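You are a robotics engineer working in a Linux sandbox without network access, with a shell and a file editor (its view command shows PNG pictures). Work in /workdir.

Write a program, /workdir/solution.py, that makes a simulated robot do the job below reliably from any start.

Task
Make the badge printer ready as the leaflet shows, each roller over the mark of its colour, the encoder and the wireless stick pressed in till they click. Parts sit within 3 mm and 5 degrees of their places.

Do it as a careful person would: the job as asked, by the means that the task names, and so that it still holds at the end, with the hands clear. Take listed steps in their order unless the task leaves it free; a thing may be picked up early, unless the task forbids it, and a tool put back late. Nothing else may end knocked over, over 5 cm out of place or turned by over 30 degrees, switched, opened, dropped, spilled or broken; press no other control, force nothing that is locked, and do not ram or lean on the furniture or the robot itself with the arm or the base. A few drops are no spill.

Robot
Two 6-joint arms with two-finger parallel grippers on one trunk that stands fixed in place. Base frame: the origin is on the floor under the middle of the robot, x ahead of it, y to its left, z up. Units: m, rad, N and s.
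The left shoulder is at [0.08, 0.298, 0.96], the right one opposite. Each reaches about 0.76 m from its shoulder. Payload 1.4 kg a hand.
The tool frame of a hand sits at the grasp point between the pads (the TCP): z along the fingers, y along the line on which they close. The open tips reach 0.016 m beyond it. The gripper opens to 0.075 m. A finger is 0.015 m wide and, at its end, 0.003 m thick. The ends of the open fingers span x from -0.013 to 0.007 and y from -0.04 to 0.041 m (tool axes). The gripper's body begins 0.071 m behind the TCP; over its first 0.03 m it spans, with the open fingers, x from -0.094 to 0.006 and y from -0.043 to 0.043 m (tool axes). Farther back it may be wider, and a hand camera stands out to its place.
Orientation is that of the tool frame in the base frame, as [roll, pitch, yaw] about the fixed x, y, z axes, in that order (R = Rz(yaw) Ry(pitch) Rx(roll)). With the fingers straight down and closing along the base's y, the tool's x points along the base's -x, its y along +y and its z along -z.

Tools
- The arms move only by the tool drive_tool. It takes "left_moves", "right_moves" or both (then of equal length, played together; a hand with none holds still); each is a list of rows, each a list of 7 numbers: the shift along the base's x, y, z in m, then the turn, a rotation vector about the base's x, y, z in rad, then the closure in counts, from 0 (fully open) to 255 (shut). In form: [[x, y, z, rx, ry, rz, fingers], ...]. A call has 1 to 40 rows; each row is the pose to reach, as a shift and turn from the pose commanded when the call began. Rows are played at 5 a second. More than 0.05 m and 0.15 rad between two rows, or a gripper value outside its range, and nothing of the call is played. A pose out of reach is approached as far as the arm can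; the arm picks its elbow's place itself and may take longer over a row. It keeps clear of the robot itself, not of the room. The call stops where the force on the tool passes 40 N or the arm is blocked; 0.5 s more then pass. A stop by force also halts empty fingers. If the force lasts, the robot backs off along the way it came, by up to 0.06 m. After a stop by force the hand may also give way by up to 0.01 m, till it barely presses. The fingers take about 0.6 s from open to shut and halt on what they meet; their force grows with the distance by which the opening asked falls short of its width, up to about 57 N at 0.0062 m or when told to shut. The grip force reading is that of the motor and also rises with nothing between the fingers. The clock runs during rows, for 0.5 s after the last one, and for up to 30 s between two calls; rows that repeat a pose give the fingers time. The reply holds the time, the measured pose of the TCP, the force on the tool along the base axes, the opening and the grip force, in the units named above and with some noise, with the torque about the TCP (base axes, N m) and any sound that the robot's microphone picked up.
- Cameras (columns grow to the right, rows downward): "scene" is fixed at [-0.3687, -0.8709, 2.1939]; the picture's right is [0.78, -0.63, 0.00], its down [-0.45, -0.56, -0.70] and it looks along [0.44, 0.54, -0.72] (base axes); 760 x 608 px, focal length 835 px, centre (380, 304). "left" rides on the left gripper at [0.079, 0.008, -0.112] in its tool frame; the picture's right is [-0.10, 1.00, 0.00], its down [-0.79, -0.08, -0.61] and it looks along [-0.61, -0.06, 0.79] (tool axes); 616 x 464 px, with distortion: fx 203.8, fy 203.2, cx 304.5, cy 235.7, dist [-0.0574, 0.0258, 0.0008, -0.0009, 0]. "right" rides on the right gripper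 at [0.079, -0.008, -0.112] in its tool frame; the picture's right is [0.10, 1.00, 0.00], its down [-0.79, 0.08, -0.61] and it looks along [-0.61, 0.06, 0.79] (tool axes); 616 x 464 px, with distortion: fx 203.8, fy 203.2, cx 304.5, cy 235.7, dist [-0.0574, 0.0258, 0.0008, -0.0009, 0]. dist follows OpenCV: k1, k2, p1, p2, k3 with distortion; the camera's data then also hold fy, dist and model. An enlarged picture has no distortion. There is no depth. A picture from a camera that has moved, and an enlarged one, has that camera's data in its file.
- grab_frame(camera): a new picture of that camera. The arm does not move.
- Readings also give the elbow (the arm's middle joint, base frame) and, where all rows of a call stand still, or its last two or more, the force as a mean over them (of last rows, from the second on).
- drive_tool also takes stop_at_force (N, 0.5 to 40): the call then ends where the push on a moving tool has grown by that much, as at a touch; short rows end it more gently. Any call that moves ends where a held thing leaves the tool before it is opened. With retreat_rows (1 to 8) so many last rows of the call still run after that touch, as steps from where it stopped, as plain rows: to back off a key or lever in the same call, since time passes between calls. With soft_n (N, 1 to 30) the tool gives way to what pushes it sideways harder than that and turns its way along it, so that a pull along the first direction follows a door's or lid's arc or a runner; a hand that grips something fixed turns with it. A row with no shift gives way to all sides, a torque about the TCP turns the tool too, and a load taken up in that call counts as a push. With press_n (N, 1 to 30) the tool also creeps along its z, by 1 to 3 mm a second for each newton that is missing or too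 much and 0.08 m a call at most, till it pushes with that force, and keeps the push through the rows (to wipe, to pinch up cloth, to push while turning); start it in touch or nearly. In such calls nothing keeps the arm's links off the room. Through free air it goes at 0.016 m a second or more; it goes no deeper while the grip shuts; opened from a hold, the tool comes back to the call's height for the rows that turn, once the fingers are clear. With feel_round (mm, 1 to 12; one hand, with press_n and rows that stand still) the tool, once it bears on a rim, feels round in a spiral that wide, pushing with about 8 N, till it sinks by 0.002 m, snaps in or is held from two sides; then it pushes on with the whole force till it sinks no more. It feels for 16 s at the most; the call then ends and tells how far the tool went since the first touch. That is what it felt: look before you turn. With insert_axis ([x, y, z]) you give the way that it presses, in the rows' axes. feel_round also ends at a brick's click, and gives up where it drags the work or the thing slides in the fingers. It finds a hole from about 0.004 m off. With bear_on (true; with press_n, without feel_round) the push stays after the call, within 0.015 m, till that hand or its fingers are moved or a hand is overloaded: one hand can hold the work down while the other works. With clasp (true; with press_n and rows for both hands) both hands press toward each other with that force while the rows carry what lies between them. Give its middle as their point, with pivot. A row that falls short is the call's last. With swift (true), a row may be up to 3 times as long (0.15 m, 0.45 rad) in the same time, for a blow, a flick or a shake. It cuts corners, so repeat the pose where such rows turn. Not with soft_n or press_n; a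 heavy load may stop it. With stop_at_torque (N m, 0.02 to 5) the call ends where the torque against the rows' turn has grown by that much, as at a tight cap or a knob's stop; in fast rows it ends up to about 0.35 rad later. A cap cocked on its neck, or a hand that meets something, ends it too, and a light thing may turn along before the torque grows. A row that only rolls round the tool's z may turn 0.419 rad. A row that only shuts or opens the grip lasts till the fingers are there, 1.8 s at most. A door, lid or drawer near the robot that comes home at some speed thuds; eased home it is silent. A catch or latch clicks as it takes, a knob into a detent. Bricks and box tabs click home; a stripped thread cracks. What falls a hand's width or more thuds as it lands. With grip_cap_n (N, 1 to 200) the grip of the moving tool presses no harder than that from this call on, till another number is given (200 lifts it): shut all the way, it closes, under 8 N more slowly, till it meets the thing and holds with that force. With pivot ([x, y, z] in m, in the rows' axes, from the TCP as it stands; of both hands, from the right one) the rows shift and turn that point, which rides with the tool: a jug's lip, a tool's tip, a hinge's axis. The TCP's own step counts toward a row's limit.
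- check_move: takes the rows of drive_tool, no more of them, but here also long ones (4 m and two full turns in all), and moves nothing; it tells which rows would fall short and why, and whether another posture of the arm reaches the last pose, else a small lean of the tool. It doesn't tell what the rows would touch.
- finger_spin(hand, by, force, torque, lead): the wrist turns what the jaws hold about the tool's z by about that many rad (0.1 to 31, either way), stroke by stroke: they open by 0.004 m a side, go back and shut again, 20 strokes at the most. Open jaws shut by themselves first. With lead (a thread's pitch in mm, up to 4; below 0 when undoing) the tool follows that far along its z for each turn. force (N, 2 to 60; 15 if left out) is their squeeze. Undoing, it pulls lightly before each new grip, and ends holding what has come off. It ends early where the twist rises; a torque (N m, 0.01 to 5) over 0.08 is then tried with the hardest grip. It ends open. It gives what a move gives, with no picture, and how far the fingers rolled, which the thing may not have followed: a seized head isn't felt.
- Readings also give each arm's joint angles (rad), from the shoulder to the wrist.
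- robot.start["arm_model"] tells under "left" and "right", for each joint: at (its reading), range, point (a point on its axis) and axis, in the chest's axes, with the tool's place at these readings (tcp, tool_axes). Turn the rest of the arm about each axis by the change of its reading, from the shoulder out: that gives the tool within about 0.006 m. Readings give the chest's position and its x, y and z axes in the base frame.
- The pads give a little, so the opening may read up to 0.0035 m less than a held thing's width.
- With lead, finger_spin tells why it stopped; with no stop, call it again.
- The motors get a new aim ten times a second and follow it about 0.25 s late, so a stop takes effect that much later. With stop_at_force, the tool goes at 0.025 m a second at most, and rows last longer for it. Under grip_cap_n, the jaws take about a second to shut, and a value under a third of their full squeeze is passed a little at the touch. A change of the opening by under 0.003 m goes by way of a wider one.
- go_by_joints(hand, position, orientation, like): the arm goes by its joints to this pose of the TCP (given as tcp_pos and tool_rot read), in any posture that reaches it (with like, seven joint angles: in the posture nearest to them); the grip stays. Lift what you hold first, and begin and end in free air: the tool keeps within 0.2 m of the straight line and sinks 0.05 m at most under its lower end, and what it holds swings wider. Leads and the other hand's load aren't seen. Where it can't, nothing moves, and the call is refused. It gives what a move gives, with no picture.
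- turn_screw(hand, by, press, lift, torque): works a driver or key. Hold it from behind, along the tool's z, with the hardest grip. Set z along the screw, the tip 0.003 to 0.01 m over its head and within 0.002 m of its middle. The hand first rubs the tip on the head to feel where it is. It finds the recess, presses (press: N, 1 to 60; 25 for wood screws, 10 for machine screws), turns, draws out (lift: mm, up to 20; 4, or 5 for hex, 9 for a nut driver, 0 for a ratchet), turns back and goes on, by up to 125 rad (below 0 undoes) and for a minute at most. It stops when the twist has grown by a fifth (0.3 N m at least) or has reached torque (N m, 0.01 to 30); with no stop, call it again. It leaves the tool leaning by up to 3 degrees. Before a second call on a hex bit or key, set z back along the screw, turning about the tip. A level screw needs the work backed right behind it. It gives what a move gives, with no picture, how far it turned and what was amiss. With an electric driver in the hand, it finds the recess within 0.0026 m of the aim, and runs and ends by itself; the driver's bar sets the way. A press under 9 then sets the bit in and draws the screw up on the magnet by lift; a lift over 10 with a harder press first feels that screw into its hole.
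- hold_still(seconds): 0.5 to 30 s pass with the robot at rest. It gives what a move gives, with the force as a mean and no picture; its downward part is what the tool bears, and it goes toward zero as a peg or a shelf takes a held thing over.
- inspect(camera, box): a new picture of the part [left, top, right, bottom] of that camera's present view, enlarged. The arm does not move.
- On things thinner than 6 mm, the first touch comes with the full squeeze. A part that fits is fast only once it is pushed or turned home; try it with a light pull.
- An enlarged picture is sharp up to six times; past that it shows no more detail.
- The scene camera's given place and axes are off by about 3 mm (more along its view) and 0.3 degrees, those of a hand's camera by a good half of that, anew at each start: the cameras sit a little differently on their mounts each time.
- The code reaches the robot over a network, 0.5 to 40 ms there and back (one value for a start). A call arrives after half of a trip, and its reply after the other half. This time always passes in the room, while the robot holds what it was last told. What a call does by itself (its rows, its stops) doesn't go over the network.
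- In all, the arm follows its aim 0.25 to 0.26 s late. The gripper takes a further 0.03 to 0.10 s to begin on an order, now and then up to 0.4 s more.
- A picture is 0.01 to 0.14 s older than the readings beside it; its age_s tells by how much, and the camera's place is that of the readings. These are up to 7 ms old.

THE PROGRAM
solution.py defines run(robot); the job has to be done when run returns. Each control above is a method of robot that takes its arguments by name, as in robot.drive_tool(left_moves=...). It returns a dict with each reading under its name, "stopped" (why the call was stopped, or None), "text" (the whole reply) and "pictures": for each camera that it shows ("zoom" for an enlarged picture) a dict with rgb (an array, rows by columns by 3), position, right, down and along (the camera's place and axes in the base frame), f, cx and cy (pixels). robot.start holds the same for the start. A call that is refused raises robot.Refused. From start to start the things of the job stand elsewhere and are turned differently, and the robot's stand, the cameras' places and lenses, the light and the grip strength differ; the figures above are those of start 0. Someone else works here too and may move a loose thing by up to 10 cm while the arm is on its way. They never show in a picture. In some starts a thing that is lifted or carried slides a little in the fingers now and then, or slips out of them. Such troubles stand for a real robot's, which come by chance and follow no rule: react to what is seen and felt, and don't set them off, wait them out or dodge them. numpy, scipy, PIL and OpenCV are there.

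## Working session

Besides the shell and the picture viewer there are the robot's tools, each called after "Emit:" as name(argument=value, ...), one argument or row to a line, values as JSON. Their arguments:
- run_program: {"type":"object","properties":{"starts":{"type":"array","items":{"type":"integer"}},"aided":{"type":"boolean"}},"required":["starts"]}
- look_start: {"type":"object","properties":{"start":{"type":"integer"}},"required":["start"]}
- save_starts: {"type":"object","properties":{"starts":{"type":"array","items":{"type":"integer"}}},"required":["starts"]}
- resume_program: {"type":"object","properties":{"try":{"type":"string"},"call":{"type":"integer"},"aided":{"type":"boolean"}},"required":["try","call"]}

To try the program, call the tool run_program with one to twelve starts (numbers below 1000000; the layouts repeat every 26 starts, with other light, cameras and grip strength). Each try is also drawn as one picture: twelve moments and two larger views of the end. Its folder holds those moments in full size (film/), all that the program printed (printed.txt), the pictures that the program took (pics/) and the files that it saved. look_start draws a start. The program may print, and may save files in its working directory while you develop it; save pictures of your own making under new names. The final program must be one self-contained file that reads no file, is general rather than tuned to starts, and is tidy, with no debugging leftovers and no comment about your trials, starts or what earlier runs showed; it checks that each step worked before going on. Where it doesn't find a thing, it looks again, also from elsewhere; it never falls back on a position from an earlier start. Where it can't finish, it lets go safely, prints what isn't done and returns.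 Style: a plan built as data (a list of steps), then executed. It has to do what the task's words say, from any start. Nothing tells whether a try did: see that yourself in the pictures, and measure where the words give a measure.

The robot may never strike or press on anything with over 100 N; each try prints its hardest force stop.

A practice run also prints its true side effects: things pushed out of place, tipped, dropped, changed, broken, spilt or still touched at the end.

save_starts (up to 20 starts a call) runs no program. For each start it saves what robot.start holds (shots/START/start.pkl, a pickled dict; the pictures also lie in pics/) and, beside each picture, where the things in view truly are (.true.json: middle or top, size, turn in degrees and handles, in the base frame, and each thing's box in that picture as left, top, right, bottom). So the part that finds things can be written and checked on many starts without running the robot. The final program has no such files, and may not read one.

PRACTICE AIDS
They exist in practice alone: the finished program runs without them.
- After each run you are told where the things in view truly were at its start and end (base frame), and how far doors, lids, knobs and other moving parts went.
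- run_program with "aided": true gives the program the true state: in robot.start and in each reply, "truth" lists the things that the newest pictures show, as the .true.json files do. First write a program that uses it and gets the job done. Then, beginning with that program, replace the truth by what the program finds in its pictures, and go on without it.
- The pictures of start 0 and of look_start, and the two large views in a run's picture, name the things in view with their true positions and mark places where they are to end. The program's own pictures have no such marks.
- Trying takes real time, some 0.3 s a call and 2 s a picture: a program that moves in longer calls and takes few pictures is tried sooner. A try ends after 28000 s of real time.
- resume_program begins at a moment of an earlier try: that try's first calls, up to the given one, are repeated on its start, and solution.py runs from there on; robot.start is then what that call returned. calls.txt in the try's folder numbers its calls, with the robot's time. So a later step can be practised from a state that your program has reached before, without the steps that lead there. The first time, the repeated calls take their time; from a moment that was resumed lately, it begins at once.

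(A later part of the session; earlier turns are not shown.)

```bash
cd /workdir; mkdir -p dev; cat > dev/ov.py <<'E'
import pickle,json,numpy as np,cv2,glob
ims=[]
for s in list(range(20))+list(range(26,46)):
    st=pickle.load(open(f'shots/{s}/start.pkl','rb'))
    T={}
    for c in ('scene','left','right'):
        for t in json.load(open(f'shots/{s}/pics/000_{c}.true.json'))['things']: T[t['name']]=t
    p=st['pictures']['scene']
    print(s,'cam',p['position'],p['along'],round(p['f']),p['rgb'].shape,'L',st['left_tcp_pos'],'R',st['right_tcp_pos'], st['chest position'], st['pictures']['left']['f'],st['pictures']['left']['dist'])
    if s<20 or s in (26,27):
        print('    ','; '.join(f"{k} {t['centre']} {t['yaw']:.0f}" for k,t in T.items()))
    if s<20: ims.append(p['rgb'])
for k in range(0,20,4):
    m=np.vstack([np.hstack(ims[k:k+2]),np.hstack(ims[k+2:k+4])])
    cv2.imwrite(f'dev/ov{k}.png',m[...,::-1])
E
python dev/ov.py
```

```text
0 cam [-0.3687 -0.8709  2.1939] [ 0.4355  0.5431 -0.7179] 835 (608, 760, 3) L [0.2828, 0.2753, 0.9827] R [0.3013, -0.3914, 0.9812] [0.0001, -0.0001, 0.96] 203.8 [-0.0574  0.0258  0.0008 -0.0009  0.    ]
     feed roller [0.331, 0.367, 0.757] -91; cleaning roller [0.332, 0.415, 0.757] -91; ribbon cassette [0.442, 0.677, 0.754] 147; printer hood [0.607, 0.552, 0.78] 86; card hopper [0.607, -0.008, 0.766] 177; blank card stack [0.481, -0.15, 0.75] 120; card weight [0.428, -0.275, 0.75] 68; hopper lid [0.355, 0.085, 0.751] -175; card catcher [0.635, -0.098, 0.754] 179; card encoder [0.418, 0.292, 0.75] -58; wireless stick [0.42, 0.22, 0.769] -63; roller rest [0.331, 0.391, 0.752] -91; stick stand [0.42, 0.22, 0.749] -63; badge printer [0.53, 0.23, 0.79] -90
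1 cam [0.141  1.1044 1.7443] [ 0.2334 -0.71   -0.6644] 830 (608, 760, 3) L [0.2748, 0.1894, 1.0263] R [0.3118, -0.1126, 0.9837] [0.0001, 0.0001, 0.9601] 203.8 [-0.0574  0.0258  0.0008 -0.0009  0.    ]
     feed roller [0.373, 0.345, 0.757] -104; cleaning roller [0.384, 0.391, 0.757] -104; ribbon cassette [0.368, 0.213, 0.754] -172; printer hood [0.542, 0.485, 0.78] -132; card hopper [0.667, -0.105, 0.766] 81; blank card stack [0.322, -0.008, 0.75] 152; card weight [0.46, -0.083, 0.75] -154; hopper lid [0.351, -0.165, 0.751] 72; card catcher [0.54, -0.28, 0.754] -19; card encoder [0.39, 0.524, 0.75] -82; wireless stick [0.385, 0.126, 0.769] -95; stick stand [0.385, 0.126, 0.749] -95; roller rest [0.378, 0.367, 0.752] -104; badge printer [0.53, 0.18, 0.79] -90
2 cam [ 0.0365 -0.6461  2.0234] [ 0.2622  0.4437 -0.8569] 793 (608, 760, 3) L [0.2723, 0.4506, 1.0196] R [0.3373, -0.2046, 0.983] [-0.0001, 0.0001, 0.96] 203.8 [-0.0574  0.0258  0.0008 -0.0009  0.    ]
     feed roller [0.443, 0.209, 0.757] -85; cleaning roller [0.439, 0.257, 0.757] -85; ribbon cassette [0.437, 0.389, 0.754] -105; printer hood [0.695, 0.375, 0.78] -1; card hopper [0.379, -0.238, 0.766] 11; blank card stack [0.501, -0.24, 0.75] -94; card weight [0.444, -0.435, 0.75] 136; hopper lid [0.429, -0.12, 0.751] -11; card catcher [0.649, -0.232, 0.754] 56; card encoder [0.441, -0.011, 0.75] -72; wireless stick [0.48, 0.092, 0.769] -98; roller rest [0.441, 0.232, 0.752] -85; badge printer [0.58, 0.03, 0.79] -90; stick stand [0.48, 0.092, 0.749] -98
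3 cam [-0.1772 -1.2526  1.8122] [ 0.3938  0.7311 -0.5572] 835 (608, 760, 3) L [0.2727, 0.4487, 0.98] R [0.2813, -0.1777, 1.021] [0.0001, 0.0001, 0.9599] 203.8 [-0.0574  0.0258  0.0008 -0.0009  0.    ]
     feed roller [0.44, 0.166, 0.757] -88; cleaning roller [0.438, 0.214, 0.757] -88; ribbon cassette [0.471, 0.437, 0.754] -119; printer hood [0.643, 0.453, 0.78] -111; card hopper [0.788, -0.304, 0.766] 99; blank card stack [0.395, -0.173, 0.75] -136; card weight [0.405, -0.285, 0.75] 80; hopper lid [0.433, 0.057, 0.751] 74; card catcher [0.59, -0.265, 0.754] -146; card encoder [0.37, 0.16, 0.75] -175; wireless stick [0.474, -0.04, 0.769] -101; stick stand [0.474, -0.04, 0.749] -101; roller rest [0.439, 0.19, 0.752] -88; badge printer [0.58, 0.03, 0.79] -90
4 cam [-0.5196 -0.9536  2.0356] [ 0.5415  0.5403 -0.6442] 835 (608, 760, 3) L [0.263, 0.4574, 1.0311] R [0.2588, -0.4659, 0.9812] [0.0, 0.0, 0.96] 203.8 [-0.0574  0.0258  0.0008 -0.0009  0.    ]
     feed roller [0.369, 0.271, 0.757] -100; cleaning roller [0.377, 0.318, 0.757] -100; ribbon cassette [0.408, 0.469, 0.754] 43; printer hood [0.584, 0.481, 0.78] 7; card hopper [0.562, -0.212, 0.766] -149; blank card stack [0.417, -0.25, 0.75] -14; card weight [0.478, -0.339, 0.75] 179; hopper lid [0.402, -0.11, 0.751] -40; card catcher [0.599, -0.377, 0.754] -26; card encoder [0.589, 0.376, 0.75] -80; wireless stick [0.467, -0.004, 0.769] -72; roller rest [0.373, 0.294, 0.752] -100
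5 cam [-0.0495 -0.7124  1.1051] [ 0.5955  0.7599 -0.2607] 660 (608, 760, 3) L [0.251, 0.4724, 0.9801] R [0.3004, -0.1391, 0.9835] [0.0002, -0.0001, 0.96] 203.8 [-0.0574  0.0258  0.0008 -0.0009  0.    ]
     feed roller [0.427, 0.216, 0.757] -116; cleaning roller [0.447, 0.26, 0.757] -116; ribbon cassette [0.481, 0.457, 0.754] -160; printer hood [0.736, 0.515, 0.78] -63; card hopper [0.619, -0.129, 0.766] -85; blank card stack [0.497, -0.166, 0.75] 49; card weight [0.529, -0.285, 0.75] -87; hopper lid [0.442, -0.017, 0.751] -132; card catcher [0.759, -0.286, 0.754] -168; card encoder [0.348, 0.041, 0.75] -115; wireless stick [0.404, 0.11, 0.769] -118; stick stand [0.404, 0.11, 0.749] -118; roller rest [0.437, 0.237, 0.752] -116; badge printer [0.58, 0.13, 0.79] -90
6 cam [0.1419 0.9654 1.5013] [ 0.378  -0.641  -0.6681] 653 (608, 760, 3) L [0.2784, 0.1838, 1.0229] R [0.2938, -0.4118, 0.98] [0.0001, -0.0001, 0.96] 203.8 [-0.0574  0.0258  0.0008 -0.0009  0.    ]
     feed roller [0.353, 0.303, 0.757] -107; cleaning roller [0.367, 0.349, 0.757] -107; ribbon cassette [0.473, 0.66, 0.754] 160; printer hood [0.7, 0.558, 0.78] -59; card hopper [0.773, -0.163, 0.766] 32; blank card stack [0.488, -0.102, 0.75] 64; card weight [0.653, -0.047, 0.75] 151; hopper lid [0.321, 0.012, 0.751] -169; card catcher [0.524, -0.231, 0.754] -38; card encoder [0.427, 0.0, 0.75] 120; wireless stick [0.375, 0.118, 0.769] -101; stick stand [0.375, 0.118, 0.749] -101; roller rest [0.36, 0.325, 0.752] -107; badge printer [0.53, 0.23, 0.79] -90
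7 cam [0.0804 0.8873 1.7356] [ 0.3314 -0.6871 -0.6466] 835 (608, 760, 3) L [0.2962, 0.4016, 0.9872] R [0.2909, -0.2668, 0.9823] [-0.0, 0.0, 0.9601] 203.8 [-0.0574  0.0258  0.0008 -0.0009  0.    ]
     feed roller [0.431, 0.06, 0.757] -116; cleaning roller [0.452, 0.103, 0.757] -116; ribbon cassette [0.486, 0.288, 0.754] -27; printer hood [0.664, 0.257, 0.78] -90; card hopper [0.388, -0.383, 0.766] -63; blank card stack [0.716, -0.174, 0.75] -98; card weight [0.52, -0.39, 0.75] -15; hopper lid [0.424, -0.235, 0.751] 84; card catcher [0.653, -0.386, 0.754] 151; card encoder [0.569, -0.293, 0.75] 157; wireless stick [0.468, -0.107, 0.769] -89; stick stand [0.468, -0.107, 0.749] -89; badge printer [0.58, -0.07, 0.79] -90; roller rest [0.441, 0.081, 0.752] -116
8 cam [ 0.0251 -0.5004  1.6373] [ 0.3902  0.5229 -0.7579] 711 (608, 760, 3) L [0.2419, 0.4857, 0.9798] R [0.277, -0.4357, 0.9798] [-0.0, 0.0001, 0.9601] 203.8 [-0.0574  0.0258  0.0008 -0.0009  0.    ]
     feed roller [0.34, 0.247, 0.757] -119; cleaning roller [0.363, 0.289, 0.757] -119; ribbon cassette [0.361, 0.505, 0.754] -145; printer hood [0.584, 0.48, 0.78] -72; card hopper [0.525, -0.152, 0.766] -26; blank card stack [0.793, -0.162, 0.75] -61; card weight [0.401, -0.257, 0.75] 28; hopper lid [0.32, -0.008, 0.751] 163; card catcher [0.62, -0.267, 0.754] -1; card encoder [0.483, 0.471, 0.75] -65; wireless stick [0.39, 0.131, 0.769] -85; roller rest [0.351, 0.268, 0.752] -119; stick stand [0.39, 0.131, 0.749] -85
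9 cam [ 0.3577 -0.8379  1.47  ] [ 0.1861  0.745  -0.6406] 715 (608, 760, 3) L [0.3138, 0.1184, 0.9826] R [0.2398, -0.4898, 0.9815] [-0.0001, 0.0001, 0.9598] 203.8 [-0.0574  0.0258  0.0008 -0.0009  0.    ]
     feed roller [0.413, 0.072, 0.757] -105; cleaning roller [0.425, 0.118, 0.757] -105; ribbon cassette [0.445, 0.434, 0.754] -13; printer hood [0.612, 0.394, 0.78] 12; card hopper [0.39, -0.301, 0.766] -122; blank card stack [0.509, -0.254, 0.75] 3; card weight [0.562, -0.381, 0.75] 126; hopper lid [0.43, -0.116, 0.751] -22; card catcher [0.757, -0.33, 0.754] -163; card encoder [0.38, 0.206, 0.75] 85; wireless stick [0.469, -0.012, 0.769] -85; roller rest [0.419, 0.094, 0.752] -105; stick stand [0.469, -0.012, 0.749] -85; badge printer [0.58, 0.03, 0.79] -90
10 cam [0.2913 0.0828 1.9067] [ 0.1364 -0.0095 -0.9906] 686 (608, 760, 3) L [0.2656, 0.4559, 0.9813] R [0.3126, -0.1176, 0.9831] [-0.0001, 0.0, 0.9599] 203.8 [-0.0574  0.0258  0.0008 -0.0009  0.    ]
     feed roller [0.411, 0.182, 0.757] -118; cleaning roller [0.433, 0.224, 0.757] -118; ribbon cassette [0.419, 0.399, 0.754] 89; printer hood [0.585, 0.445, 0.78] 133; card hopper [0.488, -0.38, 0.766] -100; blank card stack [0.605, -0.163, 0.75] -106; card weight [0.391, -0.183, 0.75] 175; hopper lid [0.36, -0.02, 0.751] -101; card catcher [0.613, -0.316, 0.754] -85; card encoder [0.44, -0.013, 0.75] 5; wireless stick [0.466, 0.066, 0.769] -99; stick stand [0.466, 0.066, 0.749] -99; roller rest [0.422, 0.203, 0.752] -118; badge printer [0.58, 0.13, 0.79] -90
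11 cam [ 0.1989 -0.0834  1.9157] [ 0.1535  0.1629 -0.9746] 529 (608, 760, 3) L [0.235, 0.4938, 1.0062] R [0.2834, -0.4289, 0.9778] [0.0, -0.0001, 0.96] 203.8 [-0.0574  0.0258  0.0008 -0.0009  0.    ]
     feed roller [0.439, 0.417, 0.757] -97; cleaning roller [0.445, 0.464, 0.757] -97; ribbon cassette [0.42, 0.267, 0.754] -31; printer hood [0.406, 0.604, 0.78] -121; card hopper [0.431, -0.27, 0.766] -169; blank card stack [0.594, -0.03, 0.75] -3; card weight [0.597, -0.148, 0.75] 60; hopper lid [0.382, 0.047, 0.751] 42; card catcher [0.419, -0.143, 0.754] 55; card encoder [0.686, 0.33, 0.75] -39; wireless stick [0.408, 0.171, 0.769] -85; roller rest [0.442, 0.44, 0.752] -97
12 cam [0.3405 0.6617 1.6761] [ 0.2084 -0.5961 -0.7754] 642 (608, 760, 3) L [0.274, 0.4415, 0.9812] R [0.3264, -0.2218, 0.983] [-0.0, 0.0001, 0.9601] 203.8 [-0.0574  0.0258  0.0008 -0.0009  0.    ]
     feed roller [0.414, 0.094, 0.757] -110; cleaning roller [0.43, 0.139, 0.757] -110; ribbon cassette [0.49, 0.377, 0.754] -169; printer hood [0.745, 0.381, 0.78] -174; card hopper [0.531, -0.241, 0.766] -179; blank card stack [0.413, -0.221, 0.75] -17; card weight [0.717, -0.205, 0.75] 140; hopper lid [0.361, -0.11, 0.751] 53; card catcher [0.606, -0.364, 0.754] 17; card encoder [0.534, 0.256, 0.75] -89; wireless stick [0.456, -0.043, 0.769] -102; stick stand [0.456, -0.043, 0.749] -102; badge printer [0.58, 0.03, 0.79] -90; roller rest [0.422, 0.116, 0.752] -110
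13 cam [-0.014   0.7807  1.6548] [ 0.5111 -0.5301 -0.6766] 699 (608, 760, 3) L [0.2952, 0.1583, 0.9829] R [0.3127, -0.1136, 0.983] [0.0001, -0.0, 0.9598] 203.8 [-0.0574  0.0258  0.0008 -0.0009  0.    ]
     feed roller [0.328, 0.251, 0.757] -97; cleaning roller [0.334, 0.298, 0.757] -97; ribbon cassette [0.477, 0.435, 0.754] -167; printer hood [0.711, 0.541, 0.78] -104; card hopper [0.393, -0.238, 0.766] -125; blank card stack [0.545, -0.128, 0.75] -44; card weight [0.402, -0.09, 0.75] -79; hopper lid [0.39, 0.026, 0.751] -166; card catcher [0.584, -0.31, 0.754] -39; card encoder [0.301, 0.083, 0.75] -65; wireless stick [0.422, 0.128, 0.769] -104; roller rest [0.331, 0.274, 0.752] -97; stick stand [0.422, 0.128, 0.749] -104; badge printer [0.53, 0.18, 0.79] -90
14 cam [0.0072 0.9102 1.511 ] [ 0.4129 -0.6818 -0.6038] 677 (608, 760, 3) L [0.2939, 0.1548, 1.0057] R [0.3074, -0.1246, 0.9831] [0.0, 0.0001, 0.96] 203.8 [-0.0574  0.0258  0.0008 -0.0009  0.    ]
     feed roller [0.356, 0.223, 0.757] -66; cleaning roller [0.336, 0.267, 0.757] -66; ribbon cassette [0.435, 0.435, 0.754] -166; printer hood [0.496, 0.59, 0.78] 51; card hopper [0.614, -0.11, 0.766] 98; blank card stack [0.495, -0.066, 0.75] 19; card weight [0.368, -0.263, 0.75] 12; hopper lid [0.369, -0.141, 0.751] 17; card catcher [0.676, -0.307, 0.754] 175; card encoder [0.375, 0.023, 0.75] -145; wireless stick [0.36, 0.117, 0.769] -70; stick stand [0.36, 0.117, 0.749] -70; roller rest [0.346, 0.245, 0.752] -66; badge printer [0.53, 0.18, 0.79] -90
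15 cam [0.292  0.6078 1.7388] [ 0.3172 -0.5009 -0.8053] 665 (608, 760, 3) L [0.2682, 0.453, 0.9808] R [0.3116, -0.1132, 0.9835] [-0.0001, -0.0001, 0.96] 203.8 [-0.0574  0.0258  0.0008 -0.0009  0.    ]
     feed roller [0.485, 0.172, 0.757] -55; cleaning roller [0.457, 0.211, 0.757] -55; ribbon cassette [0.577, 0.404, 0.754] -160; printer hood [0.816, 0.411, 0.78] -123; card hopper [0.435, -0.266, 0.766] 54; blank card stack [0.567, -0.206, 0.75] -156; card weight [0.568, -0.329, 0.75] -68; hopper lid [0.459, -0.048, 0.751] 10; card catcher [0.809, -0.269, 0.754] -60; card encoder [0.438, 0.324, 0.75] 73; wireless stick [0.488, 0.052, 0.769] -86; stick stand [0.488, 0.052, 0.749] -86; roller rest [0.471, 0.191, 0.752] -55; badge printer [0.63, 0.08, 0.79] -90
16 cam [0.2733 0.7662 1.5677] [ 0.2761 -0.6443 -0.7132] 656 (608, 760, 3) L [0.2416, 0.4843, 1.0262] R [0.2808, -0.4368, 1.0069] [-0.0002, 0.0, 0.96] 203.8 [-0.0574  0.0258  0.0008 -0.0009  0.    ]
     feed roller [0.496, 0.21, 0.757] -87; cleaning roller [0.493, 0.257, 0.757] -87; ribbon cassette [0.52, 0.435, 0.754] 30; printer hood [0.746, 0.393, 0.78] 179; card hopper [0.648, -0.115, 0.766] -177; blank card stack [0.72, -0.271, 0.75] 55; card weight [0.453, -0.009, 0.75] 111; hopper lid [0.478, -0.14, 0.751] -37; card catcher [0.553, -0.281, 0.754] 54; card encoder [0.444, 0.152, 0.75] 40; wireless stick [0.522, 0.104, 0.769] -104
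17 cam [-0.4986  1.2141  1.9392] [ 0.5443 -0.6109 -0.5749] 835 (608, 760, 3) L [0.3392, 0.2046, 0.9824] R [0.2663, -0.4509, 0.9793] [-0.0, 0.0001, 0.96] 203.8 [-0.0574  0.0258  0.0008 -0.0009  0.    ]
     feed roller [0.363, 0.214, 0.757] -72; cleaning roller [0.348, 0.26, 0.757] -72; ribbon cassette [0.355, 0.383, 0.754] 146; printer hood [0.59, 0.497, 0.78] -38; card hopper [0.664, -0.166, 0.766] 29; blank card stack [0.352, -0.237, 0.75] 42; card weight [0.501, -0.18, 0.75] 63; hopper lid [0.345, -0.011, 0.751] -150; card catcher [0.702, -0.343, 0.754] -101; card encoder [0.365, 0.09, 0.75] 21; wireless stick [0.414, 0.109, 0.769] -103; roller rest [0.356, 0.236, 0.752] -72; stick stand [0.414, 0.109, 0.749] -103; badge printer [0.53, 0.13, 0.79] -90; printer leaflet [0.722, 0.152, 0.873] -88
18 cam [ 0.1675 -0.395   1.7409] [ 0.3084  0.3771 -0.8733] 567 (608, 760, 3) L [0.2558, 0.4745, 0.9798] R [0.3174, -0.1041, 0.9826] [-0.0, 0.0002, 0.9603] 203.8 [-0.0574  0.0258  0.0008 -0.0009  0.    ]
     feed roller [0.398, 0.191, 0.757] -121; cleaning roller [0.422, 0.232, 0.757] -121; ribbon cassette [0.471, 0.476, 0.754] -73; printer hood [0.603, 0.551, 0.78] -104; card hopper [0.509, -0.187, 0.766] -45; blank card stack [0.542, -0.316, 0.75] 143; card weight [0.406, -0.237, 0.75] -100; hopper lid [0.421, -0.034, 0.751] -116; card catcher [0.706, -0.304, 0.754] 85; card encoder [0.426, 0.35, 0.75] 83; wireless stick [0.401, 0.111, 0.769] -94; stick stand [0.401, 0.111, 0.749] -94; roller rest [0.41, 0.211, 0.752] -121; badge printer [0.58, 0.13, 0.79] -90
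19 cam [-0.0836  1.2616  1.7372] [ 0.408  -0.6589 -0.632 ] 835 (608, 760, 3) L [0.169, 0.5311, 0.9825] R [0.2698, -0.0043, 0.9835] [-0.0001, 0.0001, 0.9599] 203.8 [-0.0574  0.0258  0.0008 -0.0009  0.    ]
     feed roller [0.29, 0.409, 0.757] -69; cleaning roller [0.273, 0.454, 0.757] -69; ribbon cassette [0.306, 0.658, 0.754] 107; printer hood [0.626, 0.676, 0.78] -15; card hopper [0.509, -0.021, 0.766] -53; blank card stack [0.292, -0.004, 0.75] 136; card weight [0.329, -0.129, 0.75] -119; hopper lid [0.315, 0.124, 0.751] -45; card catcher [0.738, -0.051, 0.754] -77; card encoder [0.518, 0.529, 0.75] 133; wireless stick [0.339, 0.297, 0.769] -90; roller rest [0.282, 0.431, 0.752] -69; stick stand [0.339, 0.297, 0.749] -90; badge printer [0.48, 0.28, 0.79] -90
26 cam [0.1162 0.9462 1.5943] [ 0.3111 -0.6304 -0.7112] 610 (608, 760, 3) L [0.2705, 0.2906, 0.9819] R [0.303, -0.391, 0.9807] [0.0, 0.0001, 0.96] 203.8 [-0.0574  0.0258  0.0008 -0.0009  0.    ]
     feed roller [0.331, 0.367, 0.757] -91; cleaning roller [0.332, 0.415, 0.757] -91; ribbon cassette [0.442, 0.677, 0.754] 147; printer hood [0.607, 0.552, 0.78] 86; card hopper [0.607, -0.008, 0.766] 177; blank card stack [0.481, -0.15, 0.75] 120; card weight [0.428, -0.275, 0.75] 68; hopper lid [0.355, 0.085, 0.751] -175; card catcher [0.635, -0.098, 0.754] 179; card encoder [0.418, 0.292, 0.75] -58; wireless stick [0.42, 0.22, 0.769] -63; roller rest [0.331, 0.391, 0.752] -91; stick stand [0.42, 0.22, 0.749] -63; badge printer [0.53, 0.23, 0.79] -90
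27 cam [ 0.0159 -0.3601  1.7483] [ 0.3682  0.3581 -0.858 ] 635 (608, 760, 3) L [0.292, 0.1644, 0.9824] R [0.2795, -0.4373, 0.9791] [-0.0, -0.0001, 0.9601] 203.8 [-0.0574  0.0258  0.0008 -0.0009  0.    ]
     feed roller [0.372, 0.345, 0.757] -104; cleaning roller [0.384, 0.391, 0.757] -104; ribbon cassette [0.368, 0.213, 0.754] -172; printer hood [0.542, 0.485, 0.78] -132; card hopper [0.667, -0.105, 0.766] 81; blank card stack [0.322, -0.008, 0.75] 152; card weight [0.46, -0.083, 0.75] -154; hopper lid [0.351, -0.165, 0.751] 72; card catcher [0.54, -0.28, 0.754] -19; card encoder [0.39, 0.525, 0.75] -82; wireless stick [0.385, 0.126, 0.769] -95; stick stand [0.385, 0.126, 0.749] -95; badge printer [0.53, 0.18, 0.79] -90; roller rest [0.378, 0.367, 0.752] -104
28 cam [ 0.0426 -0.7528  1.4142] [ 0.4472  0.6606 -0.603 ] 663 (608, 760, 3) L [0.2708, 0.4513, 0.9816] R [0.2949, -0.1536, 0.983] [-0.0, 0.0002, 0.96] 203.8 [-0.0574  0.0258  0.0008 -0.0009  0.    ]
29 cam [0.1987 0.585  1.7404] [ 0.2568 -0.4588 -0.8506] 592 (608, 760, 3) L [0.273, 0.4473, 0.9801] R [0.3025, -0.1349, 0.9831] [0.0002, 0.0002, 0.9598] 203.8 [-0.0574  0.0258  0.0008 -0.0009  0.    ]
30 cam [ 0.0302 -0.4003  1.7553] [ 0.3429  0.3559 -0.8693] 613 (608, 760, 3) L [0.2654, 0.4597, 0.9794] R [0.2619, -0.4688, 0.9805] [-0.0, 0.0001, 0.9602] 203.8 [-0.0574  0.0258  0.0008 -0.0009  0.    ]
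31 cam [-0.0878 -1.3835  1.8597] [ 0.3336  0.7715 -0.5418] 835 (608, 760, 3) L [0.254, 0.4752, 0.9798] R [0.27, -0.4505, 0.9786] [-0.0001, 0.0001, 0.96] 203.8 [-0.0574  0.0258  0.0008 -0.0009  0.    ]
32 cam [-0.2048  1.3348  2.1046] [ 0.3917 -0.6048 -0.6934] 835 (608, 760, 3) L [0.2213, 0.5048, 1.0005] R [0.2913, -0.4104, 0.9813] [-0.0, -0.0001, 0.9602] 203.8 [-0.0574  0.0258  0.0008 -0.0009  0.    ]
33 cam [ 0.3267 -0.6475  1.7076] [ 0.1455  0.5356 -0.8318] 633 (608, 760, 3) L [0.2963, 0.4016, 0.9873] R [0.2138, -0.514, 0.9811] [-0.0001, -0.0, 0.96] 203.8 [-0.0574  0.0258  0.0008 -0.0009  0.    ]
34 cam [-0.5439  0.8984  2.102 ] [ 0.556  -0.4483 -0.6999] 835 (608, 760, 3) L [0.2422, 0.4864, 0.9797] R [0.2796, -0.4374, 0.9811] [-0.0, -0.0002, 0.9598] 203.8 [-0.0574  0.0258  0.0008 -0.0009  0.    ]
35 cam [ 0.3381 -0.8589  1.2333] [ 0.2155  0.8701 -0.4432] 676 (608, 760, 3) L [0.2801, 0.4318, 1.0065] R [0.295, -0.1534, 0.9831] [-0.0001, -0.0, 0.9601] 203.8 [-0.0574  0.0258  0.0008 -0.0009  0.    ]
36 cam [0.0385 1.3419 2.0114] [ 0.2765 -0.7113 -0.6462] 835 (608, 760, 3) L [0.3031, 0.1349, 1.0043] R [0.3, -0.1435, 0.983] [0.0001, -0.0001, 0.9601] 203.8 [-0.0574  0.0258  0.0008 -0.0009  0.    ]
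37 cam [0.048  1.1076 1.8307] [ 0.2973 -0.6369 -0.7113] 835 (608, 760, 3) L [0.3297, 0.2205, 0.9827] R [0.283, -0.4285, 0.9778] [0.0003, -0.0001, 0.96] 203.8 [-0.0574  0.0258  0.0008 -0.0009  0.    ]
38 cam [0.3146 0.5526 1.7637] [ 0.2524 -0.4882 -0.8354] 660 (608, 760, 3) L [0.2752, 0.4432, 0.9803] R [0.2478, -0.4822, 0.98] [0.0001, 0.0, 0.9602] 203.8 [-0.0574  0.0258  0.0008 -0.0009  0.    ]
39 cam [-0.0633  0.9055  1.4766] [ 0.5288 -0.6383 -0.5593] 647 (608, 760, 3) L [0.3258, 0.227, 0.9829] R [0.3088, -0.1247, 0.9831] [-0.0, 0.0001, 0.9598] 203.8 [-0.0574  0.0258  0.0008 -0.0009  0.    ]
40 cam [0.1109 0.9288 1.514 ] [ 0.4076 -0.6678 -0.6228] 665 (608, 760, 3) L [0.3348, 0.2104, 0.9831] R [0.2727, -0.4442, 0.9784] [-0.0, -0.0002, 0.9599] 203.8 [-0.0574  0.0258  0.0008 -0.0009  0.    ]
41 cam [ 0.3136 -0.5872  1.7518] [ 0.2388  0.5267 -0.8158] 686 (608, 760, 3) L [0.2673, 0.4523, 0.9822] R [0.2541, -0.4691, 1.0207] [-0.0001, 0.0, 0.9599] 203.8 [-0.0574  0.0258  0.0008 -0.0009  0.    ]
42 cam [0.1327 0.8432 1.9386] [ 0.2934 -0.5456 -0.785 ] 835 (608, 760, 3) L [0.2419, 0.4876, 0.9809] R [0.2783, -0.4352, 0.9795] [0.0001, -0.0002, 0.96] 203.8 [-0.0574  0.0258  0.0008 -0.0009  0.    ]
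43 cam [-0.1703  1.4727  1.8531] [ 0.4023 -0.7437 -0.5338] 835 (608, 760, 3) L [0.2949, 0.1595, 0.9824] R [0.2676, -0.4518, 0.9795] [-0.0001, -0.0001, 0.96] 203.8 [-0.0574  0.0258  0.0008 -0.0009  0.    ]
44 cam [ 0.369  -1.1818  1.2543] [ 0.0685  0.9472 -0.3132] 835 (608, 760, 3) L [0.3121, 0.1177, 0.9844] R [0.3154, -0.11, 0.9828] [0.0001, -0.0001, 0.9599] 203.8 [-0.0574  0.0258  0.0008 -0.0009  0.    ]
45 cam [0.0329 0.9684 1.5924] [ 0.417  -0.5783 -0.7012] 620 (608, 760, 3) L [0.266, 0.2973, 1.0193] R [0.3124, -0.3591, 0.98] [0.0, -0.0001, 0.96] 203.8 [-0.0574  0.0258  0.0008 -0.0009  0.    ]
```

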